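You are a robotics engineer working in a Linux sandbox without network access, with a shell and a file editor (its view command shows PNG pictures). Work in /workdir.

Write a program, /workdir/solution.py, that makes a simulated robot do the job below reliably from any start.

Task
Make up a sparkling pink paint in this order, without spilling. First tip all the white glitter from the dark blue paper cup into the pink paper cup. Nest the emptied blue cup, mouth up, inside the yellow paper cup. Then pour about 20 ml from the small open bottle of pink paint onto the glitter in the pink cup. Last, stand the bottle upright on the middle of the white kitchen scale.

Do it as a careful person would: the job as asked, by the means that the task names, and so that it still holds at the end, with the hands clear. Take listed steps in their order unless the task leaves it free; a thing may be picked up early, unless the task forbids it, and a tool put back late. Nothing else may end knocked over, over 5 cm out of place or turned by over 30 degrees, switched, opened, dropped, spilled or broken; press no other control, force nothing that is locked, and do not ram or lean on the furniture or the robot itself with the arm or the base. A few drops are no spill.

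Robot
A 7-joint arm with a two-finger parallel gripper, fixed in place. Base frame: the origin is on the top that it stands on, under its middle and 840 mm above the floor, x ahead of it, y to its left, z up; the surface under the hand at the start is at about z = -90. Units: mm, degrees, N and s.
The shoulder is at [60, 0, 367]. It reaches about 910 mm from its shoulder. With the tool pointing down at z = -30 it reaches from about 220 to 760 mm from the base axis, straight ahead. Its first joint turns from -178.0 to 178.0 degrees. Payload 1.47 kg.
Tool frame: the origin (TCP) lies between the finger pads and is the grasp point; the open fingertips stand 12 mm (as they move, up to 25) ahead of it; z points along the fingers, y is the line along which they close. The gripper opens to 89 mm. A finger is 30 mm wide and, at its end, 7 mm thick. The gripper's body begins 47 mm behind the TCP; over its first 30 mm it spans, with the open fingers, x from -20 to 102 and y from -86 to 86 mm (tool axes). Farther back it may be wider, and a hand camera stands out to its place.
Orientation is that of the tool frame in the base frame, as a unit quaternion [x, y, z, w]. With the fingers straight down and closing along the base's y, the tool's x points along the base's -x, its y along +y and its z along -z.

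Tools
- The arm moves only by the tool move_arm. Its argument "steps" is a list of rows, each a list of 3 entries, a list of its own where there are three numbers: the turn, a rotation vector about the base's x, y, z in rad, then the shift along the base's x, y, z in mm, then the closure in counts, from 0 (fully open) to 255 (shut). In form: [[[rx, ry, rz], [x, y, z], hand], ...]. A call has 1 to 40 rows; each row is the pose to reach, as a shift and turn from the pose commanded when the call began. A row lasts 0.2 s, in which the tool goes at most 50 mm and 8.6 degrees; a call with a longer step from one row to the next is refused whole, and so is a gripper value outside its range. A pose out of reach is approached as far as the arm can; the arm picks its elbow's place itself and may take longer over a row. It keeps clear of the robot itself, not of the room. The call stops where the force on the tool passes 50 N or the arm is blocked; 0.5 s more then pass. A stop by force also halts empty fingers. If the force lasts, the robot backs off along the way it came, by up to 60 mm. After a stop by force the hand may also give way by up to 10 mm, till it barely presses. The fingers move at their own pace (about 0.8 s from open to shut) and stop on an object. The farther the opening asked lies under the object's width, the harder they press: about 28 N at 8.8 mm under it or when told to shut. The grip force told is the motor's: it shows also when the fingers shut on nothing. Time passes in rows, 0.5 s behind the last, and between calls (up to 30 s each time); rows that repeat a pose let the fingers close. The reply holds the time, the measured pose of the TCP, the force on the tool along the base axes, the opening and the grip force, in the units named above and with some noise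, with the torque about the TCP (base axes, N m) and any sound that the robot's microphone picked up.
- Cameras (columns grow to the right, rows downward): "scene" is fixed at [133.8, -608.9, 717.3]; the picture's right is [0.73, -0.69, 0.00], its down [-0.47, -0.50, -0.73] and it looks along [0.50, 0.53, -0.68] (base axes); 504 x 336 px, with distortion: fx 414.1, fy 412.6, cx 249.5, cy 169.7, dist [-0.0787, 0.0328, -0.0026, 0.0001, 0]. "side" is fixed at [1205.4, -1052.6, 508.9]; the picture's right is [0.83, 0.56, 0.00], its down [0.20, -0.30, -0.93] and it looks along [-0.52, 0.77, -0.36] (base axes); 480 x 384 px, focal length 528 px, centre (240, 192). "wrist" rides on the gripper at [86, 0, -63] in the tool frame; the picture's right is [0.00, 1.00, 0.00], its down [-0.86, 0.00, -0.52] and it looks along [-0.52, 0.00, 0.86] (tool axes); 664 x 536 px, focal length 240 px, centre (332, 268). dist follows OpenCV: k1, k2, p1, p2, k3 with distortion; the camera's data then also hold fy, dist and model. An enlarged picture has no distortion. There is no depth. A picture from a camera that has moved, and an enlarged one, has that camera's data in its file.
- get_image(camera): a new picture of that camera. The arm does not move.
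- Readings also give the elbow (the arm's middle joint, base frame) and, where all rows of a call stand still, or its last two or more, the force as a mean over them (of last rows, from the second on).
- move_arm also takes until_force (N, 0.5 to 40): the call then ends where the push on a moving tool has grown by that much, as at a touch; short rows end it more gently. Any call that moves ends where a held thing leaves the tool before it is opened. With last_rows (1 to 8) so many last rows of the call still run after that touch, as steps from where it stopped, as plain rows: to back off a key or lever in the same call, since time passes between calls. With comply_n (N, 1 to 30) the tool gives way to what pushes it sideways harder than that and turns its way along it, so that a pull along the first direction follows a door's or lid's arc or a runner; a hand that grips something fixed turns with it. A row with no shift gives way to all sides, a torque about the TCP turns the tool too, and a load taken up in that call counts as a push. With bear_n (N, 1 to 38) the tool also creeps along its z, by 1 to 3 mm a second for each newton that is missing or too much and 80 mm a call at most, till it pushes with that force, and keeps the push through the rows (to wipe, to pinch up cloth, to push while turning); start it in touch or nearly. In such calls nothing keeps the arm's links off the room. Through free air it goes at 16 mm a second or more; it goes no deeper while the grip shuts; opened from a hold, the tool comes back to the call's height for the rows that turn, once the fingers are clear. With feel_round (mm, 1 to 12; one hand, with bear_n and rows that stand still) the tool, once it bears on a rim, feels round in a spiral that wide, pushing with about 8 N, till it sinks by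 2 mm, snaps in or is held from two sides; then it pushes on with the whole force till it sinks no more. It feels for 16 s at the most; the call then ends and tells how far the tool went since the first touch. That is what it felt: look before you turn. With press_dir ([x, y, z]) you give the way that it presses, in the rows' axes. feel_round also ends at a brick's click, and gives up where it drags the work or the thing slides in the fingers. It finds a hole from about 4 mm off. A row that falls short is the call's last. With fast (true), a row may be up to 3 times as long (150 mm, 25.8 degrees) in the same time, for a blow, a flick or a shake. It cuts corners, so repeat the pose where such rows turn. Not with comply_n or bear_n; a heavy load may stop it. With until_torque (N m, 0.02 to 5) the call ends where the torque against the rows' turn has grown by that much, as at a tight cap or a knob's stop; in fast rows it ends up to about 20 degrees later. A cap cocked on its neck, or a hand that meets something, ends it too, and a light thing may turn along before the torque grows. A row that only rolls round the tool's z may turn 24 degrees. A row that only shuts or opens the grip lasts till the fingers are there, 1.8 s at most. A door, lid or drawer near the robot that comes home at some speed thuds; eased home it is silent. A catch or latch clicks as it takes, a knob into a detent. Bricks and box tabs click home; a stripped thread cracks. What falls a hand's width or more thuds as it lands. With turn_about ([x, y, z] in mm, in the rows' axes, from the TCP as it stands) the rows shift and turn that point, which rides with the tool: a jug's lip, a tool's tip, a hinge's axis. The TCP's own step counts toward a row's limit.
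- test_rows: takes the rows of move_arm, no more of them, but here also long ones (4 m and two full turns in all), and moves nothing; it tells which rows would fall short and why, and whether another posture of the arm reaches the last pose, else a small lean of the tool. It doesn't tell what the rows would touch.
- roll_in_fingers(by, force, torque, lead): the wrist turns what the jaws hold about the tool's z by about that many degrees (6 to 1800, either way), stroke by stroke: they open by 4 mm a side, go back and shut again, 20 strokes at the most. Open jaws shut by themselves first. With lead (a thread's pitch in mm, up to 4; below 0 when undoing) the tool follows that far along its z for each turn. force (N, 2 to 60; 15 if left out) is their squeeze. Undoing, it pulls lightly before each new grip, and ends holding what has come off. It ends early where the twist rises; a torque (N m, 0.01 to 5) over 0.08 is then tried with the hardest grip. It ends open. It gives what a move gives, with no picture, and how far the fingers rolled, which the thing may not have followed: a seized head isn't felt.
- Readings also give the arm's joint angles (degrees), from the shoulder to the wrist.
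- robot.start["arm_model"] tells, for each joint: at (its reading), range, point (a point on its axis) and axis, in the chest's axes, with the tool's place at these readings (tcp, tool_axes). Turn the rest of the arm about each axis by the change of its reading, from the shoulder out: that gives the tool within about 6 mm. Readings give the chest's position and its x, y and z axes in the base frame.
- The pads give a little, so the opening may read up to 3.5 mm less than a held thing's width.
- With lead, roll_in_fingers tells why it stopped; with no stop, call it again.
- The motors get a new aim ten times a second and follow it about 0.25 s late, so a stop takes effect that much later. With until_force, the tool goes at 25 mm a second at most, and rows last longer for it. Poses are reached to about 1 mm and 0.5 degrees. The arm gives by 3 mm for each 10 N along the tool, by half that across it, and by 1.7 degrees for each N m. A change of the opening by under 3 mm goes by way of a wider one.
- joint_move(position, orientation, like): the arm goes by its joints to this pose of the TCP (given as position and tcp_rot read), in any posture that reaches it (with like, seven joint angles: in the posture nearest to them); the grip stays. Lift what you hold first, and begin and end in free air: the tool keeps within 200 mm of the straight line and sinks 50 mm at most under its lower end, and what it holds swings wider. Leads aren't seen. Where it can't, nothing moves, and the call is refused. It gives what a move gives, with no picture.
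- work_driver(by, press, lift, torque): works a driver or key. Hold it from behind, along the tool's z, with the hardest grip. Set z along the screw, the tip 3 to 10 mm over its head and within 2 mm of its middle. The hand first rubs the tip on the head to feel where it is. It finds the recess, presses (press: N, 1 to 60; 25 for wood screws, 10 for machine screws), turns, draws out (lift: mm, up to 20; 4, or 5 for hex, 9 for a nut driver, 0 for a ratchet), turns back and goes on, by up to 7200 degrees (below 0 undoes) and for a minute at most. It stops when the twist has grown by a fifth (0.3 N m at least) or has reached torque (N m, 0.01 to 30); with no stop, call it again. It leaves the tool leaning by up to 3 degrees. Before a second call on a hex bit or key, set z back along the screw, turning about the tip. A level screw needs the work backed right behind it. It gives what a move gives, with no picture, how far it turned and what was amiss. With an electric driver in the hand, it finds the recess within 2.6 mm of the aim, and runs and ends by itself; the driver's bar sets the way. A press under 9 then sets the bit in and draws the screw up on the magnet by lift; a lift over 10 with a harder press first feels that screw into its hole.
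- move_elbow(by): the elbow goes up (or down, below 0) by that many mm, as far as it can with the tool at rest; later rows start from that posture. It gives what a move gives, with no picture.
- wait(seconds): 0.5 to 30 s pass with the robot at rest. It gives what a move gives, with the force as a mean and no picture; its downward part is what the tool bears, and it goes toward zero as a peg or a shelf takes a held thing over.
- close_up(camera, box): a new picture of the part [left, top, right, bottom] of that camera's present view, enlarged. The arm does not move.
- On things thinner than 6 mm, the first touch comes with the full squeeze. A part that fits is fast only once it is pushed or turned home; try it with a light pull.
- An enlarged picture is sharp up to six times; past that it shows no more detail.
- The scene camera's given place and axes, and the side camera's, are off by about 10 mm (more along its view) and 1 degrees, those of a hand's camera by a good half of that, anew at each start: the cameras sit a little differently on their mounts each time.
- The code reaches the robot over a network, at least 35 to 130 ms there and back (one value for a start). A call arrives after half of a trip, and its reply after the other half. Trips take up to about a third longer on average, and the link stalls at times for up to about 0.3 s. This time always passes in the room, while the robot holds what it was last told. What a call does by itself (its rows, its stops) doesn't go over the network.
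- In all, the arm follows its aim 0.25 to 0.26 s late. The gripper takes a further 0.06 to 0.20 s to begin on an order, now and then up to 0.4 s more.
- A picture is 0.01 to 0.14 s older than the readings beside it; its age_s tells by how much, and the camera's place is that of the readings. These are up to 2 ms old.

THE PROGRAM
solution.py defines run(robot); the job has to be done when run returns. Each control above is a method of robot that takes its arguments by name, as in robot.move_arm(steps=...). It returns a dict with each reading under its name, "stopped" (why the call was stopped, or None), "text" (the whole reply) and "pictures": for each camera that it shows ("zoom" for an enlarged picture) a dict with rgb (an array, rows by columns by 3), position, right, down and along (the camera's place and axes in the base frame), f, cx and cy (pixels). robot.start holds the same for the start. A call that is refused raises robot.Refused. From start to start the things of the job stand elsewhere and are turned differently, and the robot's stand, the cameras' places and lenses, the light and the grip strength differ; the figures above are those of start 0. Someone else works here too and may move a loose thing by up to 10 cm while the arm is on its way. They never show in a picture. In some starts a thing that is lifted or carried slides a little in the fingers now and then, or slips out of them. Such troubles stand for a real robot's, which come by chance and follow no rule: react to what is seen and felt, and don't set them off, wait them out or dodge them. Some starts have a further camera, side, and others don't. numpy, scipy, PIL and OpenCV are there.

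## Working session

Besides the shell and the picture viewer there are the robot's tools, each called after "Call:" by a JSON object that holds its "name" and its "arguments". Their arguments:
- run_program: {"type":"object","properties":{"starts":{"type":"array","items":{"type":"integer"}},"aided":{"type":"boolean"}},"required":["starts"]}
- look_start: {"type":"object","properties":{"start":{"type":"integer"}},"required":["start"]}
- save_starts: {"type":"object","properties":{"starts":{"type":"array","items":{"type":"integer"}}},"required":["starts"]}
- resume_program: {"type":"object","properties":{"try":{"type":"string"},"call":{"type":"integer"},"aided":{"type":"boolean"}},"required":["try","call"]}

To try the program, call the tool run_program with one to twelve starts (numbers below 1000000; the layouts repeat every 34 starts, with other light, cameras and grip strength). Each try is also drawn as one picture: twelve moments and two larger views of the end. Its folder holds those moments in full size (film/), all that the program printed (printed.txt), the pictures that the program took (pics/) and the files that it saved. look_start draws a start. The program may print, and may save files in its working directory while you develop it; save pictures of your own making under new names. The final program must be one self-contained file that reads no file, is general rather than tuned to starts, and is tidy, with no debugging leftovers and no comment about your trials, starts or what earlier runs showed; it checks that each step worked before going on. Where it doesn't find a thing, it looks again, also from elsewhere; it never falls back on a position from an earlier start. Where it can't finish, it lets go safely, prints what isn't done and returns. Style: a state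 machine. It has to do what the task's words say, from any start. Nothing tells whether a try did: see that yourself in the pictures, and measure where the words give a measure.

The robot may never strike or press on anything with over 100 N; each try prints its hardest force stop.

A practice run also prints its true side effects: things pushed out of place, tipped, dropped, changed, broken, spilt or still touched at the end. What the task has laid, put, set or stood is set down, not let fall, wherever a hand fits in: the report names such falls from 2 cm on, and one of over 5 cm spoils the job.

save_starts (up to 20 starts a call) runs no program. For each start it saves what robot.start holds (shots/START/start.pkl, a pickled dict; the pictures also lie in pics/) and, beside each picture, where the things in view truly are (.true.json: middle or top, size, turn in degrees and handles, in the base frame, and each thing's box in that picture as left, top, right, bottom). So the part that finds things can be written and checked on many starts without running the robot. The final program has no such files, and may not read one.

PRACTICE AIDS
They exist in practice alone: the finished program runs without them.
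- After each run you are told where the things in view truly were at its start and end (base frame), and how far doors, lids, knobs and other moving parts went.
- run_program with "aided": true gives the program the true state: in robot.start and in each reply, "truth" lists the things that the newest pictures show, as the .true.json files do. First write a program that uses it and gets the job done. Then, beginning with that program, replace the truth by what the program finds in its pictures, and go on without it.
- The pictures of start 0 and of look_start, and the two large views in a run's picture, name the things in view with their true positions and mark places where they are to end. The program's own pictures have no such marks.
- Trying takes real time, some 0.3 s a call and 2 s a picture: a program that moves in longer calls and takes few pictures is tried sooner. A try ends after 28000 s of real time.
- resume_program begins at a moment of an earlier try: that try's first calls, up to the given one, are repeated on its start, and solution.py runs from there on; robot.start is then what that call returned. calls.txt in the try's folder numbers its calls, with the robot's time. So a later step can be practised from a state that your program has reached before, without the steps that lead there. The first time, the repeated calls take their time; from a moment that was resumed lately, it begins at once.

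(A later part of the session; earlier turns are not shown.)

Call:
{"name": "run_program", "arguments": {"starts": [1,2,3,4,7,9,14,15,16,17,18,19], "aided": true}}

```text
start 1: the program ran to its end; ended at 194 s after 143 calls; force stops 0; side effects: none; picture: runs/026_start1/film.png
truly, at the start (base frame, mm): paper cup middle [222.0, -492.0, -54.0], turned 34.0 degrees; paper cup middle [441.0, -531.0, -54.0], turned 73.0 degrees; paper cup middle [581.0, -358.0, -54.0], turned -58.0 degrees; paint bottle middle [61.0, -417.0, -46.0], turned -71.0 degrees; kitchen scale pan top [301.0, -276.0, -72.0], turned -45.0 degrees; sponge middle [134.0, -120.0, 16.0]
truly, at the end (base frame, mm): paper cup middle [582.0, -359.0, -30.0], turned 122.0 degrees; paper cup middle [441.0, -531.0, -54.0], turned 73.0 degrees; paper cup middle [582.0, -359.0, -54.0], turned -58.0 degrees; paint bottle middle [299.0, -276.0, -28.0], turned 120.0 degrees; kitchen scale pan top [301.0, -276.0, -72.0], turned -45.0 degrees; sponge middle [134.0, -120.0, 16.0]; kitchen scale middle [289.0, -288.0, -81.0], turned -45.0 degrees; kitchen scale tare button middle [267.0, -388.0, -71.0], slid to -0.0 (shut 0.0, open 2.0); cotton rag middle [5.0, 57.0, 3.0], its own corners [[-175.0, 61.0, 3.0], [-13.0, -113.0, 4.0], [167.0, 49.0, 3.0], [6.0, 223.0, 5.0]], 100% lying open
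truly, parts that move: kitchen scale tare button slides from 0 (shut) to 2 (open) mm: -0 at the start, -0 to -0 on the way, -0 at the end; lamp button slides from 0 (shut) to 3 (open) mm: -0 at the start, -0 to -0 on the way, -0 at the end
The pink cup holds 16.5 ml of paint.
The pink cup holds 17.0 ml of paint.
The bottle stands 2 mm from the middle of the pan.
The job is done.

start 2: the program ran to its end; ended at 201 s after 155 calls; force stops 0; side effects: none; picture: runs/026_start2/film.png
truly, at the start (base frame, mm): paper cup middle [688.0, -265.0, -54.0], turned -70.0 degrees; paper cup middle [786.0, -124.0, -54.0], turned -3.0 degrees; paper cup middle [622.0, -56.0, -54.0], turned -117.0 degrees; paint bottle middle [551.0, -333.0, -46.0], turned 130.0 degrees; kitchen scale pan top [458.0, -124.0, -72.0], turned 0.0 degrees; sponge middle [230.0, -40.0, 16.0]; lamp plug middle [680.0, 288.0, 70.0], turned 0.0 degrees
truly, at the end (base frame, mm): paper cup middle [623.0, -58.0, -30.0], turned -71.0 degrees; paper cup middle [786.0, -124.0, -54.0], turned -3.0 degrees; paper cup middle [623.0, -58.0, -54.0], turned -116.0 degrees; paint bottle middle [458.0, -125.0, -28.0], turned -108.0 degrees; kitchen scale pan top [458.0, -124.0, -72.0], turned 0.0 degrees; sponge middle [230.0, -40.0, 16.0]; kitchen scale middle [458.0, -142.0, -81.0], turned 0.0 degrees; kitchen scale tare button middle [513.0, -228.0, -71.0], slid to -0.0 (shut 0.0, open 2.0); cotton rag middle [14.0, -6.0, 3.0], its own corners [[-117.0, -131.0, 3.0], [121.0, -139.0, 4.0], [133.0, 102.0, 3.0], [-103.0, 112.0, 5.0]], 100% lying open
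truly, parts that move: kitchen scale tare button slides from 0 (shut) to 2 (open) mm: -0 at the start, -0 to -0 on the way, -0 at the end; lamp button slides from 0 (shut) to 3 (open) mm: -0 at the start, -0 to -0 on the way, -0 at the end
POUR_PAINT: there is no clear way to pour
The pink cup holds 16.5 ml of paint.
The pink cup holds 17.4 ml of paint.
The bottle stands 2 mm from the middle of the pan.
The job is done.

start 3: the program ran to its end; ended at 194 s after 147 calls; force stops 0; side effects: none; picture: runs/026_start3/film.png
truly, at the start (base frame, mm): paper cup middle [515.0, 448.0, -54.0], turned 142.0 degrees; paper cup middle [596.0, 364.0, -54.0], turned -62.0 degrees; paper cup middle [364.0, 476.0, -54.0], turned -155.0 degrees; paint bottle middle [685.0, 290.0, -46.0], turned -126.0 degrees; kitchen scale pan top [402.0, 307.0, -72.0], turned 45.0 degrees; sponge middle [156.0, 99.0, 16.0]; kitchen scale middle [414.0, 294.0, -81.0], turned 45.0 degrees; kitchen scale tare button middle [514.0, 272.0, -71.0], slid to -0.0 (shut 0.0, open 2.0)
truly, at the end (base frame, mm): paper cup middle [364.0, 476.0, -26.0], turned 169.0 degrees; paper cup middle [596.0, 364.0, -54.0], turned -62.0 degrees; paper cup middle [364.0, 476.0, -54.0], turned -156.0 degrees; paint bottle middle [400.0, 307.0, -28.0], turned -93.0 degrees; kitchen scale pan top [402.0, 307.0, -72.0], turned 45.0 degrees; sponge middle [156.0, 99.0, 16.0]; kitchen scale middle [414.0, 294.0, -81.0], turned 45.0 degrees; lamp plug middle [242.0, 649.0, 70.0], turned 45.0 degrees; kitchen scale tare button middle [514.0, 272.0, -71.0], slid to -0.0 (shut 0.0, open 2.0); lamp cord middle [345.0, 663.0, -65.0]; cotton rag middle [-21.0, -30.0, 3.0], its own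 corners [[-25.0, -211.0, 3.0], [149.0, -48.0, 4.0], [-13.0, 131.0, 3.0], [-188.0, -29.0, 5.0]], 100% lying open
truly, parts that move: kitchen scale tare button slides from 0 (shut) to 2 (open) mm: -0 at the start, -0 to -0 on the way, -0 at the end; lamp button slides from 0 (shut) to 3 (open) mm: -0 at the start, -0 to -0 on the way, -0 at the end
The pink cup holds 16.5 ml of paint.
The pink cup holds 20.0 ml of paint.
The bottle stands 1 mm from the middle of the pan.
The job is done.

start 4: the program ran to its end; ended at 192 s after 151 calls; force stops 0; side effects: none; picture: runs/026_start4/film.png
truly, at the start (base frame, mm): paper cup middle [566.0, -281.0, -54.0], turned -24.0 degrees; paper cup middle [584.0, -37.0, -54.0], turned -65.0 degrees; paper cup middle [616.0, 73.0, -54.0], turned -131.0 degrees; paint bottle middle [403.0, -394.0, -46.0], turned -12.0 degrees; kitchen scale pan top [408.0, -191.0, -72.0], turned 0.0 degrees; kitchen scale middle [408.0, -209.0, -81.0], turned 0.0 degrees; lamp plug middle [630.0, 238.0, 70.0], turned 0.0 degrees; kitchen scale tare button middle [463.0, -295.0, -71.0], slid to -0.0 (shut 0.0, open 2.0); sponge middle [180.0, -90.0, 16.0]; lamp cord middle [713.0, 175.0, -65.0]
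truly, at the end (base frame, mm): paper cup middle [616.0, 73.0, -30.0], turned 27.0 degrees; paper cup middle [502.0, -33.0, -54.0], turned -63.0 degrees; paper cup middle [616.0, 73.0, -54.0], turned -131.0 degrees; paint bottle middle [408.0, -190.0, -28.0], turned 128.0 degrees; kitchen scale pan top [408.0, -191.0, -72.0], turned 0.0 degrees; sponge middle [180.0, -90.0, 16.0]; kitchen scale middle [408.0, -209.0, -81.0], turned 0.0 degrees; kitchen scale tare button middle [463.0, -295.0, -71.0], slid to -0.0 (shut 0.0, open 2.0); cotton rag middle [-36.0, -56.0, 3.0], its own corners [[-167.0, -181.0, 3.0], [71.0, -189.0, 4.0], [83.0, 52.0, 3.0], [-153.0, 62.0, 5.0]], 100% lying open
truly, parts that move: kitchen scale tare button slides from 0 (shut) to 2 (open) mm: -0 at the start, -0 to -0 on the way, -0 at the end; lamp button slides from 0 (shut) to 3 (open) mm: -0 at the start, -0 to -0 on the way, -0 at the end; tool drawer slides from 0 (shut) to 310 (open) mm: 0 at the start, 0 to 0 on the way, 0 at the end
The pink cup holds 13.9 ml of paint.
The pink cup holds 18.7 ml of paint.
The bottle stands 1 mm from the middle of the pan.
The job is done.

start 7: the program ran to its end; ended at 319 s after 274 calls; force stops 0; side effects: paint pink tipped; spilled 13 ml or g; paint pink was dropped, not set down; something was spilt; picture: runs/026_start7/film.png
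truly, at the start (base frame, mm): paper cup middle [662.0, -464.0, -54.0], turned 158.0 degrees; paper cup middle [691.0, -260.0, -54.0], turned -151.0 degrees; paper cup middle [673.0, 31.0, -54.0], turned -171.0 degrees; paint bottle middle [328.0, -463.0, -46.0], turned -14.0 degrees; kitchen scale pan top [408.0, -213.0, -72.0], turned 0.0 degrees; lamp plug middle [630.0, 238.0, 70.0], turned 0.0 degrees
truly, at the end (base frame, mm): paper cup middle [673.0, 31.0, -30.0], turned -170.0 degrees; paper cup middle [691.0, -260.0, -54.0], turned -151.0 degrees; paper cup middle [673.0, 31.0, -54.0], turned -170.0 degrees; paint bottle middle [86.0, -281.0, -824.0], turned -79.0 degrees; kitchen scale pan top [408.0, -213.0, -72.0], turned 0.0 degrees; kitchen scale tare button middle [463.0, -317.0, -71.0], slid to -0.0 (shut 0.0, open 2.0); kitchen scale middle [408.0, -231.0, -81.0], turned 0.0 degrees; fabric blossom middle [846.0, -181.0, -84.0], turned 0.0 degrees; fabric blossom middle [847.0, -118.0, -84.0], turned 50.0 degrees; paper plate middle [878.0, -150.0, -82.0], turned 0.0 degrees; sponge middle [180.0, -90.0, 16.0]; fabric blossom middle [912.0, -182.0, -84.0], turned 25.0 degrees; fabric blossom middle [911.0, -117.0, -84.0], turned 75.0 degrees
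truly, parts that move: kitchen scale tare button slides from 0 (shut) to 2 (open) mm: -0 at the start, -0 to -0 on the way, -0 at the end; lamp button slides from 0 (shut) to 3 (open) mm: -0 at the start, -0 to -0 on the way, -0 at the end
The pink cup holds 12.6 ml of paint.
The pink cup holds 16.1 ml of paint.
The pink cup holds 16.1 ml of paint.
The pink cup holds 16.1 ml of paint.
STAND_BOTTLE: the bottle does not meet the scale at its height
The pink cup holds 16.5 ml of paint.
STAND_BOTTLE: the bottle does not meet the scale at its height
STAND_BOTTLE: the bottle does not meet the scale at its height
RECOVER: stopped in row 1: the held thing left the tool; the commanded pose is now the measured one
RECOVER: the bottle is not in the hand
TAKE_BOTTLE: the bottle is not seen standing anywhere
RECOVER: the arm fell short of its aim
RECOVER: the arm fell short of its aim
RECOVER: the arm fell short of its aim
Not done: stand the bottle on the middle of the scale.

start 9: the program ran to its end; ended at 252 s after 203 calls; force stops 0; side effects: none; picture: runs/026_start9/film.png
truly, at the start (base frame, mm): paper cup middle [812.0, -338.0, -54.0], turned -123.0 degrees; paper cup middle [632.0, -32.0, -54.0], turned -22.0 degrees; paper cup middle [482.0, 180.0, -54.0], turned -64.0 degrees; paint bottle middle [464.0, -380.0, -46.0], turned 117.0 degrees; kitchen scale pan top [458.0, -54.0, -72.0], turned 0.0 degrees; kitchen scale tare button middle [513.0, -158.0, -71.0], slid to -0.0 (shut 0.0, open 2.0); kitchen scale middle [458.0, -72.0, -81.0], turned 0.0 degrees; lamp plug middle [680.0, 238.0, 70.0], turned 0.0 degrees; sponge middle [230.0, -90.0, 16.0]
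truly, at the end (base frame, mm): paper cup middle [482.0, 180.0, -27.0], turned -35.0 degrees; paper cup middle [632.0, -32.0, -54.0], turned -22.0 degrees; paper cup middle [482.0, 180.0, -54.0], turned -64.0 degrees; paint bottle middle [457.0, -54.0, -28.0], turned -118.0 degrees; kitchen scale pan top [458.0, -54.0, -72.0], turned 0.0 degrees; sponge middle [230.0, -90.0, 16.0]; kitchen scale middle [458.0, -72.0, -81.0], turned 0.0 degrees; kitchen scale tare button middle [513.0, -158.0, -71.0], slid to -0.0 (shut 0.0, open 2.0); cotton rag middle [14.0, -56.0, 3.0], its own corners [[-117.0, -181.0, 3.0], [121.0, -189.0, 4.0], [133.0, 52.0, 3.0], [-103.0, 62.0, 5.0]], 100% lying open
truly, parts that move: kitchen scale tare button slides from 0 (shut) to 2 (open) mm: -0 at the start, -0 to -0 on the way, -0 at the end; lamp button slides from 0 (shut) to 3 (open) mm: -0 at the start, -0 to -0 on the way, -0 at the end; top supply chest drawer slides from 0 (shut) to 343 (open) mm: 0 at the start, 0 to 0 on the way, 0 at the end
The pink cup holds 12.2 ml of paint.
The pink cup holds 13.9 ml of paint.
The pink cup holds 13.9 ml of paint.
The pink cup holds 17.0 ml of paint.
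The bottle stands 1 mm from the middle of the pan.
The job is done.

start 14: the program ran to its end; ended at 197 s after 151 calls; force stops 0; side effects: none; picture: runs/026_start14/film.png
truly, at the start (base frame, mm): paper cup middle [345.0, 417.0, -54.0], turned 60.0 degrees; paper cup middle [218.0, 636.0, -54.0], turned -10.0 degrees; paper cup middle [18.0, 658.0, -54.0], turned -64.0 degrees; paint bottle middle [398.0, 539.0, -46.0], turned -44.0 degrees; kitchen scale pan top [153.0, 408.0, -72.0], turned 90.0 degrees; lamp plug middle [-238.0, 630.0, 70.0], turned 90.0 degrees; sponge middle [90.0, 180.0, 16.0]
truly, at the end (base frame, mm): paper cup middle [18.0, 658.0, -28.0], turned 143.0 degrees; paper cup middle [218.0, 636.0, -54.0], turned -10.0 degrees; paper cup middle [18.0, 658.0, -54.0], turned -64.0 degrees; paint bottle middle [152.0, 406.0, -28.0], turned 65.0 degrees; kitchen scale pan top [153.0, 408.0, -72.0], turned 90.0 degrees; sponge middle [90.0, 180.0, 16.0]; kitchen scale middle [171.0, 408.0, -81.0], turned 90.0 degrees; kitchen scale tare button middle [257.0, 463.0, -71.0], slid to -0.0 (shut 0.0, open 2.0); cotton rag middle [56.0, -36.0, 3.0], its own corners [[181.0, -167.0, 3.0], [189.0, 71.0, 4.0], [-52.0, 83.0, 3.0], [-62.0, -153.0, 5.0]], 100% lying open
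truly, parts that move: kitchen scale tare button slides from 0 (shut) to 2 (open) mm: -0 at the start, -0 to -0 on the way, -0 at the end; lamp button slides from 0 (shut) to 3 (open) mm: -0 at the start, -0 to -0 on the way, -0 at the end; top supply chest drawer slides from 0 (shut) to 343 (open) mm: 0 at the start, 0 to 0 on the way, 0 at the end
The pink cup holds 8.7 ml of paint.
The pink cup holds 20.9 ml of paint.
The bottle stands 1 mm from the middle of the pan.
The job is done.

start 15: the program ran to its end; ended at 184 s after 143 calls; force stops 0; side effects: none; picture: runs/026_start15/film.png
truly, at the start (base frame, mm): paper cup middle [392.0, 657.0, -54.0], turned 115.0 degrees; paper cup middle [213.0, 608.0, -54.0], turned 45.0 degrees; paper cup middle [92.0, 594.0, -54.0], turned -15.0 degrees; paint bottle middle [470.0, 448.0, -46.0], turned -103.0 degrees; kitchen scale pan top [254.0, 458.0, -72.0], turned 90.0 degrees; lamp plug middle [-238.0, 680.0, 70.0], turned 90.0 degrees; sponge middle [90.0, 230.0, 16.0]
truly, at the end (base frame, mm): paper cup middle [91.0, 595.0, -31.0], turned 141.0 degrees; paper cup middle [213.0, 608.0, -54.0], turned 45.0 degrees; paper cup middle [91.0, 595.0, -54.0], turned -16.0 degrees; paint bottle middle [254.0, 456.0, -28.0], turned -98.0 degrees; kitchen scale pan top [254.0, 458.0, -72.0], turned 90.0 degrees; sponge middle [90.0, 230.0, 16.0]; kitchen scale middle [272.0, 458.0, -81.0], turned 90.0 degrees; kitchen scale tare button middle [358.0, 513.0, -71.0], slid to -0.0 (shut 0.0, open 2.0); cotton rag middle [56.0, 14.0, 3.0], its own corners [[181.0, -117.0, 3.0], [189.0, 121.0, 4.0], [-52.0, 133.0, 3.0], [-62.0, -103.0, 5.0]], 100% lying open
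truly, parts that move: kitchen scale tare button slides from 0 (shut) to 2 (open) mm: -0 at the start, -0 to -0 on the way, -0 at the end; tool drawer slides from 0 (shut) to 310 (open) mm: 0 at the start, 0 to 0 on the way, 0 at the end
The pink cup holds 16.5 ml of paint.
The pink cup holds 21.8 ml of paint.
The bottle stands 2 mm from the middle of the pan.
The job is done.

start 16: the program ran to its end; ended at 196 s after 151 calls; force stops 0; side effects: none; picture: runs/026_start16/film.png
truly, at the start (base frame, mm): paper cup middle [768.0, -348.0, -54.0], turned 53.0 degrees; paper cup middle [644.0, 69.0, -54.0], turned -161.0 degrees; paper cup middle [559.0, 267.0, -54.0], turned -70.0 degrees; paint bottle middle [391.0, -271.0, -46.0], turned 176.0 degrees; kitchen scale pan top [408.0, 15.0, -72.0], turned 0.0 degrees; sponge middle [180.0, 10.0, 16.0]; lamp plug middle [630.0, 338.0, 70.0], turned 0.0 degrees; kitchen scale middle [408.0, -3.0, -81.0], turned 0.0 degrees
truly, at the end (base frame, mm): paper cup middle [559.0, 267.0, -27.0], turned 122.0 degrees; paper cup middle [644.0, 69.0, -54.0], turned -161.0 degrees; paper cup middle [559.0, 267.0, -54.0], turned -70.0 degrees; paint bottle middle [408.0, 14.0, -28.0], turned 6.0 degrees; kitchen scale pan top [408.0, 15.0, -72.0], turned 0.0 degrees; kitchen scale tare button middle [463.0, -89.0, -71.0], slid to -0.0 (shut 0.0, open 2.0); sponge middle [180.0, 10.0, 16.0]; kitchen scale middle [408.0, -3.0, -81.0], turned 0.0 degrees
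truly, parts that move: kitchen scale tare button slides from 0 (shut) to 2 (open) mm: -0 at the start, -0 to -0 on the way, -0 at the end; lamp button slides from 0 (shut) to 3 (open) mm: -0 at the start, -0 to -0 on the way, -0 at the end
The pink cup holds 2.1 ml of paint.
The pink cup holds 19.6 ml of paint.
The bottle stands 1 mm from the middle of the pan.
The job is done.

start 17: the program ran to its end; ended at 336 s after 314 calls; force stops 0; side effects: paint pink tipped; spilled 9 ml or g; paint pink was dropped, not set down; something was spilt; picture: runs/026_start17/film.png
truly, at the start (base frame, mm): paper cup middle [315.0, 695.0, -54.0], turned 17.0 degrees; paper cup middle [184.0, 665.0, -54.0], turned 91.0 degrees; paper cup middle [164.0, 765.0, -54.0], turned 80.0 degrees; paint bottle middle [413.0, 685.0, -46.0], turned 50.0 degrees; kitchen scale pan top [65.0, 458.0, -72.0], turned 90.0 degrees
truly, at the end (base frame, mm): paper cup middle [164.0, 765.0, -26.0], turned 48.0 degrees; paper cup middle [184.0, 665.0, -54.0], turned 91.0 degrees; paper cup middle [164.0, 765.0, -54.0], turned 80.0 degrees; paint bottle middle [149.0, 511.0, -824.0], turned -19.0 degrees; kitchen scale pan top [65.0, 458.0, -72.0], turned 90.0 degrees; sponge middle [90.0, 230.0, 16.0]; kitchen scale middle [83.0, 458.0, -81.0], turned 90.0 degrees; kitchen scale tare button middle [169.0, 513.0, -71.0], slid to -0.0 (shut 0.0, open 2.0); cotton rag middle [56.0, 14.0, 3.0], its own corners [[181.0, -117.0, 3.0], [189.0, 121.0, 4.0], [-52.0, 133.0, 3.0], [-62.0, -103.0, 5.0]], 100% lying open; lamp plug middle [-238.0, 680.0, 70.0], turned 90.0 degrees
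truly, parts that move: kitchen scale tare button slides from 0 (shut) to 2 (open) mm: -0 at the start, -0 to -0 on the way, -0 at the end; lamp button slides from 0 (shut) to 3 (open) mm: -0 at the start, -0 to -0 on the way, -0 at the end
The pink cup holds 17.0 ml of paint.
The pink cup holds 16.5 ml of paint.
The pink cup holds 17.0 ml of paint.
STAND_BOTTLE: the bottle does not meet the scale at its height
STAND_BOTTLE: the bottle does not meet the scale at its height
STAND_BOTTLE: the bottle does not meet the scale at its height
RECOVER: stopped in row 1: the held thing left the tool; the commanded pose is now the measured one
RECOVER: the bottle is not in the hand
TAKE_BOTTLE: the bottle is not seen standing anywhere
TAKE_BOTTLE: the bottle is not seen standing anywhere
TAKE_BOTTLE: the bottle is not seen standing anywhere
TAKE_BOTTLE: the bottle is not seen standing anywhere
Not done: stand the bottle on the middle of the scale.

start 18: the program ran to its end; ended at 397 s after 351 calls; force stops 0; side effects: paint pink tipped; spilled 11 ml or g; paint pink was dropped, not set down; something was spilt; picture: runs/026_start18/film.png
truly, at the start (base frame, mm): paper cup middle [730.0, -243.0, -54.0], turned -71.0 degrees; paper cup middle [688.0, -40.0, -54.0], turned 118.0 degrees; paper cup middle [541.0, 126.0, -54.0], turned -45.0 degrees; paint bottle middle [579.0, -118.0, -46.0], turned 122.0 degrees; kitchen scale pan top [408.0, -47.0, -72.0], turned 0.0 degrees; lamp plug middle [630.0, 238.0, 70.0], turned 0.0 degrees
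truly, at the end (base frame, mm): paper cup middle [541.0, 126.0, -30.0], turned -44.0 degrees; paper cup middle [688.0, -40.0, -54.0], turned 118.0 degrees; paper cup middle [541.0, 126.0, -54.0], turned -44.0 degrees; paint bottle middle [250.0, -300.0, -824.0], turned 96.0 degrees; kitchen scale pan top [408.0, -47.0, -72.0], turned 0.0 degrees; kitchen scale middle [408.0, -65.0, -81.0], turned 0.0 degrees; kitchen scale tare button middle [463.0, -151.0, -71.0], slid to -0.0 (shut 0.0, open 2.0); sponge middle [180.0, -90.0, 16.0]; lamp plug middle [630.0, 238.0, 70.0], turned 0.0 degrees; lamp cord middle [713.0, 175.0, -65.0]; cotton rag middle [-36.0, -56.0, 3.0], its own corners [[-167.0, -181.0, 3.0], [71.0, -189.0, 4.0], [83.0, 52.0, 3.0], [-153.0, 62.0, 5.0]], 100% lying open
truly, parts that move: kitchen scale tare button slides from 0 (shut) to 2 (open) mm: -0 at the start, -0 to -0 on the way, -0 at the end; lamp button slides from 0 (shut) to 3 (open) mm: -0 at the start, -0 to -0 on the way, -0 at the end
The pink cup holds 13.9 ml of paint.
The pink cup holds 14.3 ml of paint.
The pink cup holds 16.5 ml of paint.
STAND_BOTTLE: the bottle does not meet the scale at its height
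STAND_BOTTLE: the bottle does not meet the scale at its height
STAND_BOTTLE: stopped in row 6: the held thing left the tool; the commanded pose is now the measured one
RECOVER: the bottle is not in the hand
TAKE_BOTTLE: the bottle is not seen standing anywhere
TAKE_BOTTLE: the bottle is not seen standing anywhere
TAKE_BOTTLE: the bottle is not seen standing anywhere
TAKE_BOTTLE: the bottle is not seen standing anywhere
TAKE_BOTTLE: the bottle is not seen standing anywhere
Not done: stand the bottle on the middle of the scale.

start 19: the program ran to its end; ended at 201 s after 149 calls; force stops 0; side effects: none; picture: runs/026_start19/film.png
truly, at the start (base frame, mm): paper cup middle [656.0, -404.0, -54.0], turned 42.0 degrees; paper cup middle [697.0, -148.0, -54.0], turned -36.0 degrees; paper cup middle [655.0, 25.0, -54.0], turned 30.0 degrees; paint bottle middle [759.0, -417.0, -46.0], turned 128.0 degrees; kitchen scale pan top [479.0, -117.0, -72.0], turned 0.0 degrees; sponge middle [180.0, -90.0, 16.0]; kitchen scale tare button middle [534.0, -221.0, -71.0], slid to -0.0 (shut 0.0, open 2.0)
truly, at the end (base frame, mm): paper cup middle [655.0, 25.0, -27.0], turned 80.0 degrees; paper cup middle [697.0, -148.0, -54.0], turned -36.0 degrees; paper cup middle [655.0, 25.0, -54.0], turned 30.0 degrees; paint bottle middle [477.0, -118.0, -28.0], turned -154.0 degrees; kitchen scale pan top [479.0, -117.0, -72.0], turned 0.0 degrees; sponge middle [180.0, -90.0, 16.0]; kitchen scale middle [479.0, -135.0, -81.0], turned 0.0 degrees; kitchen scale tare button middle [534.0, -221.0, -71.0], slid to -0.0 (shut 0.0, open 2.0); cotton rag middle [-36.0, -56.0, 3.0], its own corners [[-167.0, -181.0, 3.0], [71.0, -189.0, 4.0], [83.0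, 52.0, 3.0], [-153.0, 62.0, 5.0]], 100% lying open
truly, parts that move: kitchen scale tare button slides from 0 (shut) to 2 (open) mm: -0 at the start, -0 to -0 on the way, -0 at the end; tool drawer slides from 0 (shut) to 310 (open) mm: 0 at the start, 0 to 0 on the way, 0 at the end; lamp button slides from 0 (shut) to 3 (open) mm: -0 at the start, -0 to -0 on the way, -0 at the end
The pink cup holds 14.8 ml of paint.
The pink cup holds 20.0 ml of paint.
The bottle stands 2 mm from the middle of the pan.
The job is done.
```

```bash
cd /workdir; python3 tools/summ.py 026; grep -v "refine_slide\|costs\]\|update\]" runs/026_start7/log.txt | awk '/take_bottle\/take\/grip/{f=1} f' | grep "HOLDERR\|find_slide\|PRINT\|truth\|lower\|grip" | cut -c1-190 | head -90
```

```text
026_start1 P42 g0.024 g0.3 shift62:yellow=None low-0.7 shift68:yellow=None noglance69y P42 <91 dose {13: 0}> ml16.5 <108 dose {10: 0}> ml16.9 shift131:scale=None low0.2 736 s
026_start2 P36 g0.0 g0.315 shift63:yellow=None low-0.1 shift69:yellow=None noglance70y P42 <92 dose {13: 0}> cost100:inf <100 POUR_PAINT: there is no clear way to pour> <103 dose {13: 0}> ml16.5 <120 dose {11: 0}> ml17.4 cost140:6.5 shift143:scale=None low1.0 829 s
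026_start3 P42 g0.029 g0.183 shift62:yellow=None low0.4 shift68:yellow=None noglance69y P42 <91 dose {13: 0}> ml16.0 ml16.5 <112 dose {12: 0}> ml20.0 shift135:scale=None low0.3 789 s
026_start4 P36 g0.0 g0.35 shift62:yellow=None low0.1 shift68:yellow=None noglance69y P42 <91 dose {12: 0}> ml13.9 ml13.9 ml13.4 <116 dose {12: 0}> ml18.7 cost136:9.5 shift139:scale=None low0.1 804 s
026_start7 P42 g0.004 g0.238 shift62:yellow=None low0.6 shift68:yellow=None noglance69y P42 <91 dose {12: 0}> ml12.6 ml12.6 ml12.1 <116 dose {13: 0}> H124:[-1.4, -0.7, -2.6]51/55 ml15.6 ml16.0 ml15.6 <141 dose table> noslide149 H149:[-6.2, -0.3, -5.6]41/55 ml13.4 ml16.0 ml15.6 <166 dose table> noslide174 H174:[-7.8, -0.7, -8.1]35/55 ml16.0 ml16.0 ml15.6 cost194:7.9 noslide197 H197:[-9.7, 0.2, -11.6]22/0 shift197:scale=None noslide199 H199:[-9.5, -1.0, -11.4]22/0 low12.4 <201 STAND_BOTTLE: the bottle does not meet the scale at its height> noslide202 H202:[-9.9, -0.8, -11.1]22/0 ml16.5 cost210:8.4 noslide213 H213:[-9.6, 0.2, -10.9]22/0 shift213:scale=None noslide215 H215:[-9.4, -0.1, -11.2]22/0 low12.2 <217 STAND_BOTTLE: the bottle does not meet the scale at its height> noslide218 H218:[-9.4, -0.8, -10.9]22/0 cost222:8.3 noslide225 H225:[-12.2, -0.3, -14.0]23/1 shift225:scale=None noslide227 H227:[-11.8, -0.5, -14.1]23/0 low15.5 <229 STAND_BOTTLE: the bottle does not meet the scale at its height> noslide230 H230:[-12.0, -1.0, -14.1]23/0 cost234:4.3 HEARD236 'thud', 'st LEFT236 <236 RECOVER: stopped in row 1: the held thing left the tool; the com> noslide237 <238 RECOVER: the bottle is not in the hand> cost252:2.6 <270 TAKE_BOTTLE: the bottle is not seen standing anywhere> REACH272 <272 RECOVER: the arm fell short of its aim> REACH273 <273 RECOVER: the arm fell short of its aim> REACH274 <274 RECOVER: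 the arm fell short of its aim> <274 Not done: stand the bottle on the middle of the scale.> 1410 s
026_start9 P42 cost23:3.2 g0.0 g0.285 noglance59y shift62:yellow=None low-0.1 shift67:yellow=None P48 <89 dose {12: 0}> ml12.1 ml12.1 ml11.7 <114 dose {11: 0}> ml13.0 ml13.4 ml13.9 <139 dose table> ml13.0 ml13.9 ml13.4 <164 dose table> ml15.6 ml16.9 shift191:scale=None low0.4 1127 s
026_start14 P42 g0.013 g0.277 shift62:yellow=None low0.8 shift68:yellow=None noglance69y P42 <91 dose {11: 0}> shift99:pink=3.7 ml7.35 ml7.35 ml8.66 <116 dose {13: 0}> ml20.9 cost136:6.4 shift139:scale=None low0.4 793 s
026_start15 P30 g0.002 g0.278 shift61:yellow=None low0.4 shift67:yellow=None noglance68y P42 <90 dose {13: 0}> ml16.5 <107 dose {13: 0}> ml21.7 TEST125 shift131:scale=None low0.5 749 s
026_start16 P42 g0.006 g0.305 shift62:yellow=None low0.2 shift68:yellow=None noglance69y P42 <91 dose {10: 0}> ml2.10 ml0.78 ml0.78 <116 dose {14: 0}> ml19.5 shift139:scale=None low0.4 1014 s
026_start17 P42 H42:[-0.7, -0.5, -2.2]52/55 g0.0 g0.258 H62:[0.5, -0.6, 0.2]3/0 shift62:yellow=None H65:[0.9, -0.3, 0.5]3/0 low0.5 H68:[1.0, -0.4, 0.0]3/0 shift68:yellow=None noglance69y P48 <91 dose {13: 0}> ml16.9 <108 dose {10: 0}> H116:[2.3, -0.6, -1.9]50/53 cost116:4.1 ml16.5 <125 dose {10: 0}> ml16.9 noslide148 H148:[-5.5, -0.8, -9.2]14/0 shift148:scale=None noslide150 H150:[-5.4, -0.2, -9.5]14/0 low11.0 <152 STAND_BOTTLE: the bottle does not meet the scale at its height> noslide153 H153:[-5.4, -1.1, -9.2]14/0 noslide160 H160:[-7.3, -0.6, -12.0]15/0 shift160:scale=None noslide162 H162:[-8.6, -1.5, -13.3]16/0 low14.9 <164 STAND_BOTTLE: the bottle does not meet the scale at its height> noslide165 H165:[-9.2, -1.4, -13.2]15/1 noslide172 H172:[-9.5, -0.9, -13.0]16/0 shift172:scale=None noslide174 H174:[-9.4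, -1.1, -13.0]16/0 low14.9 <176 STAND_BOTTLE: the bottle does not meet the scale at its height> noslide177 H177:[-9.5, -0.7, -13.1]15/0 LEFT180 <180 RECOVER: stopped in row 1: the held thing left the tool; the com> noslide181 HEARD182 'thud, thud <182 RECOVER: the bottle is not in the hand> <214 TAKE_BOTTLE: the bottle is not seen standing anywhere> <247 TAKE_BOTTLE: the bottle is not seen standing anywhere> <280 TAKE_BOTTLE: the bottle is not seen standing anywhere> <313 TAKE_BOTTLE: the bottle is not seen standing anywhere> <314 Not done: stand the bottle on the middle of the scale.> 1283 s
026_start18 P42 H50:[0.5, 0.2, 3.1]6/6 g0.0 g0.262 H62:[0.3, -1.1, 3.7]0/0 shift62:yellow=None H65:[0.0, -1.6, 4.0]0/0 low0.0 H68:[0.4, -1.7, 3.8]0/0 shift68:yellow=None noglance69y P48 <91 dose {13: 0}> ml13.4 ml13.9 ml13.4 <116 dose {11: 0}> noslide124 H124:[-7.7, -0.2, -5.3]49/55 ml14.3 ml14.3 ml14.3 <141 dose table> noslide149 H149:[-14.4, -0.5, -13.5]43/55 ml16.5 noslide164 H164:[-14.8, 0.4, -14.5]17/0 shift164:scale=None noslide166 H166:[-15.2, 0.3, -14.1]16/0 low15.0 <168 STAND_BOTTLE: the bottle does not meet the scale at its height> noslide169 H169:[-14.6, 0.2, -14.1]16/0 noslide176 H176:[-14.9, 0.2, -13.9]16/0 shift176:scale=None noslide178 H178:[-17.3, -0.1, -15.1]18/0 low15.6 <180 STAND_BOTTLE: the bottle does not meet the scale at its height> noslide181 H181:[-17.3, -0.1, -14.8]18/0 HEARD184 'thud, thud LEFT184 <184 STAND_BOTTLE: stopped in row 6: the held thing left the tool; th> noslide185 <186 RECOVER: the bottle is not in the hand> cost200:3.8 cost209:3.6 <218 TAKE_BOTTLE: the bottle is not seen standing anywhere> cost233:3.8 cost242:3.6 <251 TAKE_BOTTLE: the bottle is not seen standing anywhere> cost266:3.8 cost275:3.4 <284 TAKE_BOTTLE: the bottle is not seen standing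 anywhere> cost299:3.8 cost308:3.6 <317 TAKE_BOTTLE: the bottle is not seen standing anywhere> cost332:3.8 cost341:3.6 <350 TAKE_BOTTLE: the bottle is not seen standing anywhere> <351 Not done: stand the bottle on the middle of the scale.> 1397 s
026_start19 P42 H42:[-0.0, -0.2, -4.0]52/55 g0.047 g0.321 noglance59y H62:[-0.2, -0.1, -3.2]1/0 shift62:yellow=None H64:[-0.2, -0.5, -3.5]1/0 low-0.2 H67:[-0.1, -0.9, -3.2]1/0 shift67:yellow=None P42 cost78:3.1 <89 dose {13: 0}> ml14.7 ml14.7 ml14.7 <114 dose {12: 0}> ml20.0 shift137:scale=None low0.6 777 s
 87 take_bottle/take/grip/set_fingers move1 t=118.7 p=[328.2, -462.2, -40.2] F=[-0.1, 0.3, 1.2] w=33.1 g=27.6 q=[14, 101, -61, 99, 52, 39, 80]  
 88 take_bottle/take/grip/wait   wait t=119.8 p=[328.2, -462.2, -40.2] F=[0.6, -0.9, 0.6] w=33.1 g=27.7 q=[14, 101, -61, 99, 52, 39, 80]  
 89 take_bottle/take/grip/wait   wait t=120.8 p=[328.2, -462.2, -40.2] F=[0.0, -0.7, 0.4] w=33.1 g=28.4 q=[14, 101, -61, 99, 52, 39, 80]  
        truth: bottle[327, -462, 73, 0]
      [find_slide] [-0.3 -0.7 -0.9  0.1  0.3]
      [check_hold] HOLDERR [ 0.2 -0.2 -0.9] tilt 0 vs 0
PRINT dose {12: 0}
        truth: bottle[579, -213, 77, 0]
        truth: bottle[687, -254, 60, 0]
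        truth: bottle[731, -251, 33, 55]
      [find_slide] [-0.3 -1.7 -1.2  0.   0.6]
      [check_hold] HOLDERR [ 0.6 -1.  -1.6] tilt 55 vs 55
        truth: bottle[730, -252, 33, 55]
        truth: bottle[689, -254, 61, 0]
        truth: bottle[581, -214, 75, 1]
        truth: bottle[572, -275, 74, 0]
        truth: bottle[595, -186, 75, 1]
PRINT The pink cup holds 12.6 ml of paint.
PRINT dose {13: 0}
        truth: bottle[579, -213, 74, 2]
        truth: bottle[687, -252, 58, 2]
        truth: bottle[732, -250, 33, 51]
      [find_slide] [-4.8 -1.4 -2.8  0.  -2. ]
      [check_hold] HOLDERR [-1.4 -0.7 -2.6] tilt 51 vs 55
        truth: bottle[732, -251, 34, 49]
        truth: bottle[733, -251, 34, 49]
        truth: bottle[684, -248, 57, 15]
        truth: bottle[572, -209, 69, 15]
        truth: bottle[564, -276, 70, 15]
        truth: bottle[592, -183, 70, 15]
PRINT The pink cup holds 16.1 ml of paint.
PRINT dose table
        truth: bottle[575, -210, 69, 15]
        truth: bottle[685, -248, 57, 15]
        truth: bottle[737, -249, 36, 41]
      [find_slide] None
      [check_hold] HOLDERR [-6.2 -0.3 -5.6] tilt 41 vs 55
        truth: bottle[737, -248, 35, 41]
        truth: bottle[684, -248, 55, 19]
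        truth: bottle[576, -211, 69, 19]
        truth: bottle[565, -276, 70, 19]
        truth: bottle[588, -183, 68, 19]
PRINT The pink cup holds 16.1 ml of paint.
PRINT dose table
        truth: bottle[573, -209, 68, 19]
        truth: bottle[677, -255, 55, 19]
        truth: bottle[718, -302, 34, 35]
      [find_slide] None
      [check_hold] HOLDERR [-7.8 -0.7 -8.1] tilt 35 vs 55
        truth: bottle[717, -302, 35, 36]
        truth: bottle[717, -303, 35, 36]
        truth: bottle[678, -253, 55, 21]
        truth: bottle[571, -206, 67, 21]
        truth: bottle[563, -275, 68, 21]
        truth: bottle[590, -180, 68, 21]
PRINT The pink cup holds 16.1 ml of paint.
        truth: bottle[208, -260, 93, 21]
        truth: bottle[405, -201, 47, 22]
      [find_slide] None
      [check_hold] HOLDERR [ -9.7   0.2 -11.6] tilt 22 vs 0
198 stand_bottle/lower           move5 t=253.3 p=[407.5, -211.5, -6.5] F=[0.5, -0.3, -0.6] w=31.4 g=28.2 q=[-21, 69, 22, 118, 79, -69, 0]  
        truth: bottle[408, -202, -23, 22]
199 stand_bottle/lower/check_hold PIC wrist wrist
      [find_slide] None
      [check_hold] HOLDERR [ -9.5  -1.  -11.4] tilt 22 vs 0
200 stand_bottle/lower           move1 t=254.6 p=[406.8, -212.2, -6.5] F=[-0.2, -0.1, -0.6] w=31.4 g=27.4 q=[-21, 69, 22, 118, 79, -69, 0]  
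        truth: bottle[407, -202, -23, 22]
201 stand_bottle/lower           move9 t=255.8 p=[407.3, -212.0, -9.8] F=[0.2, 0.6, -0.1] w=31.4 g=28.0 q=[-21, 69, 22, 117, 79, -69, 1] stopped in row 3: the force on the tool changed by as
        truth: bottle[407, -202, -26, 22]
      [lower] 12.4
PRINT STAND_BOTTLE: the bottle does not meet the scale at its height
      [find_slide] None
      [check_hold] HOLDERR [ -9.9  -0.8 -11.1] tilt 22 vs 0
        truth: bottle[406, -201, 74, 22]
        truth: bottle[571, -208, 64, 23]
PRINT The pink cup holds 16.5 ml of paint.
        truth: bottle[204, -260, 92, 23]
        truth: bottle[399, -217, 48, 22]
      [find_slide] None
      [check_hold] HOLDERR [ -9.6   0.2 -10.9] tilt 22 vs 0
214 stand_bottle/lower           move5 t=267.7 p=[407.4, -210.7, -7.6] F=[-0.1, 1.0, 0.1] w=31.4 g=27.7 q=[-77, 65, 9, 118, -100, -39, -2]  
        truth: bottle[399, -215, -24, 22]
215 stand_bottle/lower/check_hold PIC wrist wrist
      [find_slide] None
      [check_hold] HOLDERR [ -9.4  -0.1 -11.2] tilt 22 vs 0
216 stand_bottle/lower           move1 t=268.7 p=[407.1, -210.5, -7.4] F=[0.4, -0.4, -0.6] w=31.4 g=27.8 q=[-77, 65, 9, 118, -100, -39, -2]  
217 stand_bottle/lower           move9 t=269.9 p=[407.1, -211.1, -10.0] F=[-0.3, -0.4, -0.1] w=31.4 g=28.1 q=[-77, 66, 9, 118, -100, -39, -2] stopped in row 3: the force on the tool changed 
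        truth: bottle[399, -216, -26, 22]
      [lower] 12.2
PRINT STAND_BOTTLE: the bottle does not meet the scale at its height
```

```bash
cd /workdir; cat tools/crop.py; cat tools/t_hold.py; python3 tools/crop.py runs/026_start7/p{091,099,124,149,174,197,225}.png runs/026_start17/p{148,162}.png runs/026_start18/p{124,149,164}.png
```

```text
import sys
from PIL import Image, ImageDraw
fs=sys.argv[1:]; W=380; cols=min(5,len(fs))
M=Image.new('RGB',(W*cols,W*((len(fs)+cols-1)//cols)))
for k,f in enumerate(fs):
    im=Image.open(f).convert('RGB').crop((222,255,442,475)).resize((W,W),Image.LANCZOS); ImageDraw.Draw(im).text((3,3),f[-22:],fill=(255,255,0)); M.paste(im,((k%cols)*W,(k//cols)*W))
M.save('view/a.png')
import sys,pickle,time,os,glob; sys.path.insert(0,'/workdir/lib')
import numpy as np, sol as S, spy
from scipy.spatial.transform import Rotation as R
np.set_printoptions(precision=1,suppress=True,linewidth=200)
exec(os.environ.get('X',''))
which=sys.argv[1]; E=[]; ves=S.CUP if which=='blue' else S.BOTTLE; none=0
last=[]
rs=S.refine_slide
def rs2(*a): r=rs(*a); last.append(r); return r
S.refine_slide=rs2
for run in sum((sorted(glob.glob('runs/'+a+'*')) for a in sys.argv[2:]),[]):
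    run=run[5:]; old=os.path.exists(f'runs/{run}/pics.pkl'); P=pickle.load(open(f'runs/{run}/pics.pkl','rb')) if old else spy.load(run); o=[]
    for p in P:
        if not p['grip'] or p['cam']!='wrist' or not p['truth'] or p['grip'][0]!=which: continue
        v=S.View(p['pic'],p['mount']) if old else spy.view(run,p)
        L=p['last']; fr0=S.pose(L['position'],R.from_quat(L['tcp_rot']).as_matrix())@np.linalg.inv(p['grip'][1])
        last.clear(); s=S.find_slide(v,fr0,ves)
        if s is None: o.append(f"{p['n']}:None{[(r[1]*100).astype(int).tolist() for r in last]}"); none+=1; continue
        sh=[r[1] for r in last if np.all(r[0][:5]==s)][0]
        fr=S.slid(fr0,ves,s); mid=S.placed(fr,[[0,0,ves.height/2]])[0]
        t=min([t for t in p['truth'] if t['name']==('paper cup' if which=='blue' else 'paint bottle')],key=lambda t:np.linalg.norm(t['centre']-mid))
        e=[*(t['centre']-mid)@fr[:3,:3],t.get('tilt',0)-S.angle_between(fr[:3,2],S.UP),t.get('tilt',0),*s,sh.mean()*100]; E.append(e)
        if np.any(np.abs(s)>S.SLIDE_NOISE) or np.abs(e[:4]).max()>3.5: o.append(f"{p['n']}:{s} err{np.array(e[:4])} t{e[4]} s{e[-1]:.0f}")
    if o: print(run,*o,sep='\n    ')
E=np.array(E)
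for m in(E[:,4]<30,E[:,4]>=30): print(m.sum(),'err mean',E[m,:4].mean(0),'sd',E[m,:4].std(0),'max',np.abs(E[m,:4]).max(0),'slide med',np.median(E[m,5:10],0),'share',np.percentile(E[m,-1],[0,10,50]))
print('none',none)
```

View /workdir/view/a.png

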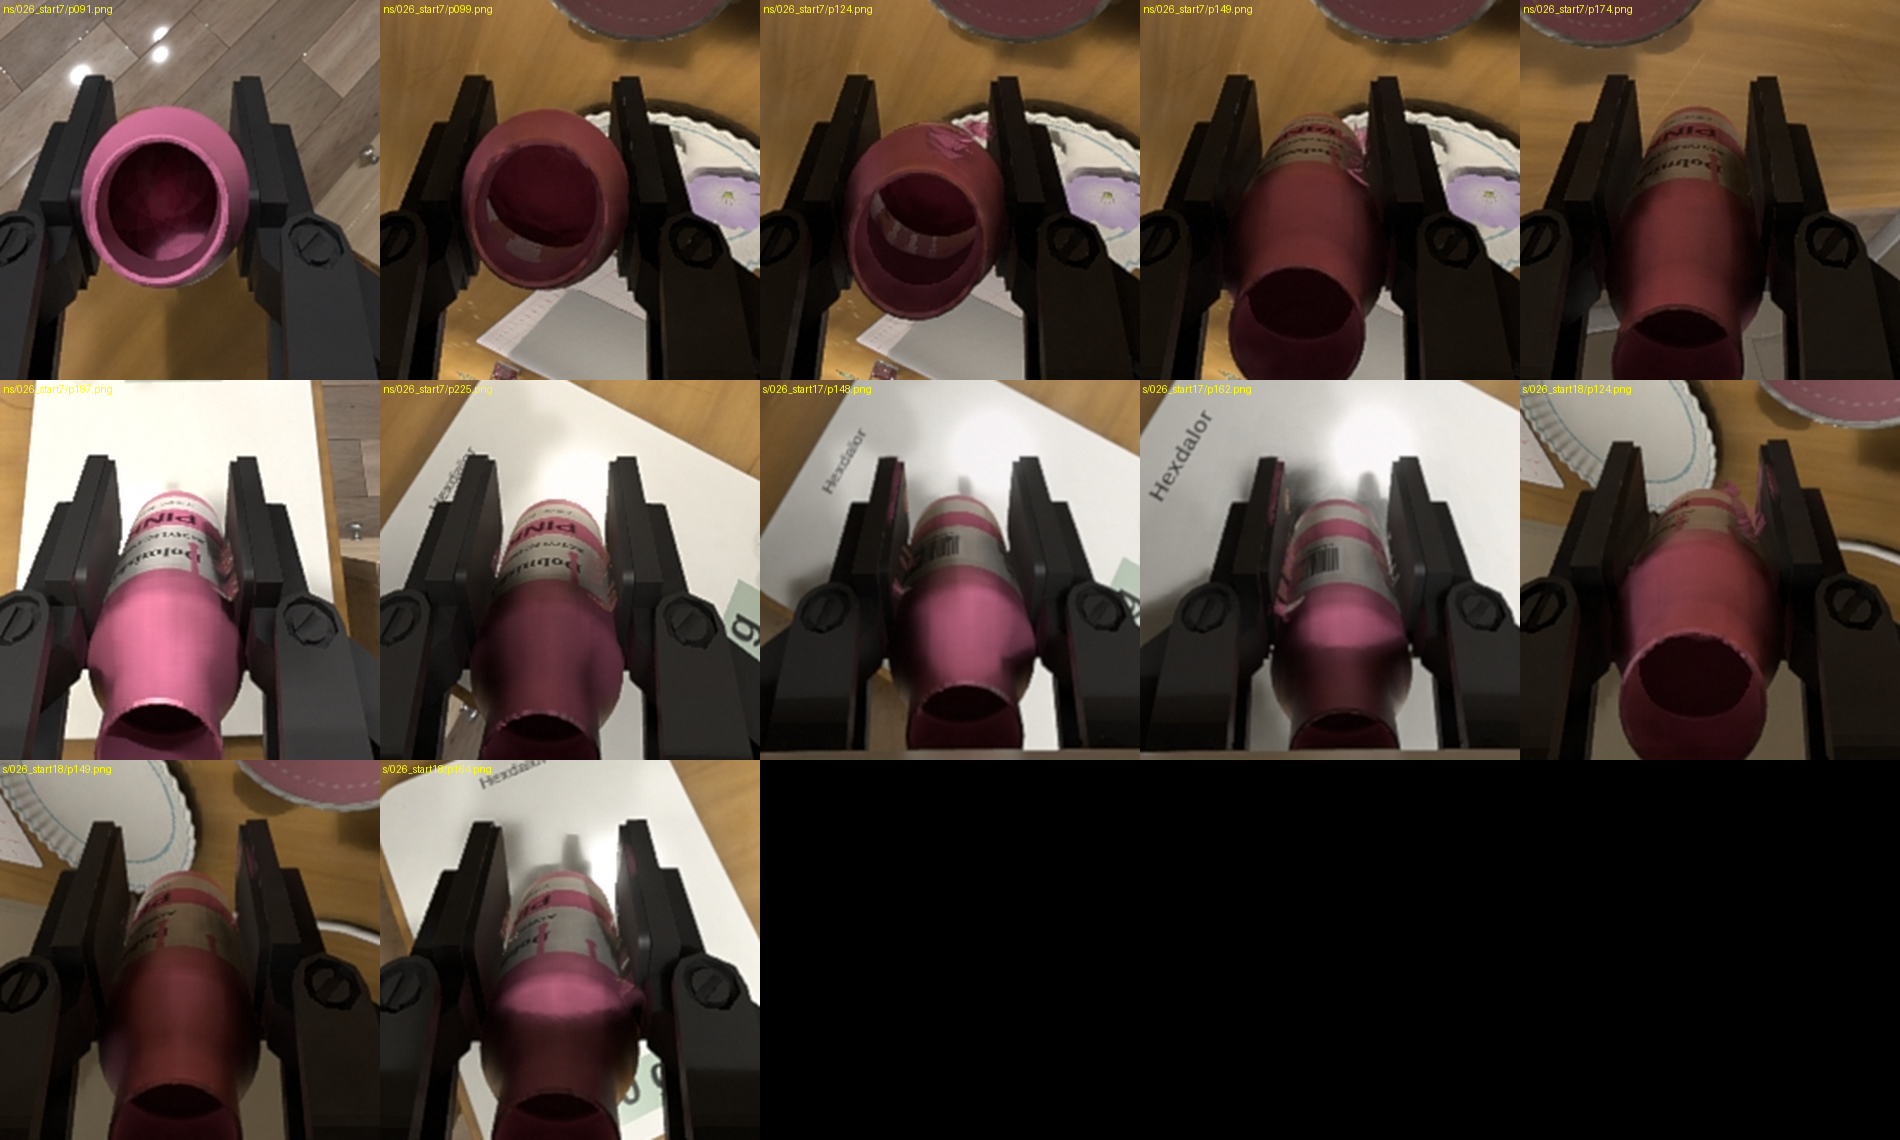

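```bash
cd /workdir; F=""; for d in runs/024_start* runs/026_start*; do n=$(grep "stand_bottle/hover/check_hold PIC" $d/log.txt | head -1 | awk '{printf "%03d",$1}'); F="$F $d/p$n.png"; done; python3 tools/crop.py $F; for d in runs/024_start* runs/026_start*; do echo $d $(grep "\[costs\]" $d/log.txt | grep "/264" | awk '{print $(NF-2),$(NF-1),$NF, "|"}') W $(awk '/take_bottle\/take\/grip/{f=1} /let_go/{f=0} f' $d/log.txt | grep -o " w=[0-9.]*" | cut -c4- | awk '{if(NR%6==0)printf "%s ",$1}'); done
```

```text
runs/024_start0 -20. -40. 0.] | -35. -0. 0.] | W 33.4 33.4
runs/024_start10 20. 40. 0.] | -35. -0. 0.] | W 32.0 32.0
runs/024_start11 -20. -40. 0.] | -35. -40. 0.] | W 32.9 32.6
runs/024_start12 20. 40. 0.] | -20. -0. 0.] | W 32.0 32.0
runs/024_start13 20. 40. 0.] | 35. 0. 0.] | W 32.4 32.4 32.4 32.7
runs/024_start5 35. 40. 0.] | 20. 40. 0.] | W 33.1 32.7
runs/024_start6 -20. -40. 0.] | -20. -40. 0.] | W 33.4 33.4
runs/024_start8 20. 40. 0.] | 20. 40. 0.] | W 33.1 33.1
runs/026_start1 20. 40. 0.] | -20. -40. 0.] | -20. -40. 0.] | W 33.2 33.2 33.2 33.2
runs/026_start14 20. 40. 0.] | 20. 40. 0.] | 20. 40. 0.] | W 33.1 33.1 33.1 33.1
runs/026_start15 -35. -40. 0.] | -20. -40. 0.] | -20. -40. 0.] | W 33.0 33.0 33.0 33.0
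runs/026_start16 20. 40. 0.] | -20. -0. 0.] | 20. 0. 0.] | W 31.3 31.3 31.3 31.3
runs/026_start17 -20. -40. 0.] | 35. 0. 0.] | 35. 0. 0.] | 50. 0. 14.] | W 32.2 31.6 31.6 31.6 31.6 31.3 31.3
runs/026_start18 20. 40. 0.] | -35. -0. 0.] | -35. -0. 0.] | -35. -0. 0.] | W 33.0 31.7 31.7 31.7 31.3 31.3 31.7
runs/026_start19 20. 40. 0.] | 20. 40. 0.] | 35. 40. 0.] | W 33.2 33.2 32.7 32.6
runs/026_start2 20. 40. 0.] | 20. 40. 0.] | 20. 0. 0.] | 20. 0. 0.] | W 33.0 33.0 33.0 33.0 33.0
runs/026_start3 -20. -40. 0.] | -20. -40. 0.] | 20. 40. 0.] | W 31.4 31.4 31.4 31.4
runs/026_start4 20. 0. 0.] | -20. -40. 0.] | 20. 40. 0.] | W 32.8 32.8 32.8 32.8
runs/026_start7 20. 40. 0.] | -20. -40. 0.] | -20. -40. 0.] | -20. -40. 0.] | 20. 0. 0.] | W 32.8 32.8 31.4 31.4 31.4 31.4 31.4 31.4 31.4 31.3
runs/026_start9 -20. -40. 0.] | -35. -0. 0.] | -35. -0. 0.] | -35. -0. 0.] | -35. -0. 0.] | W 32.8 32.8 32.8 32.8 32.8 32.8 32.8 32.8
```

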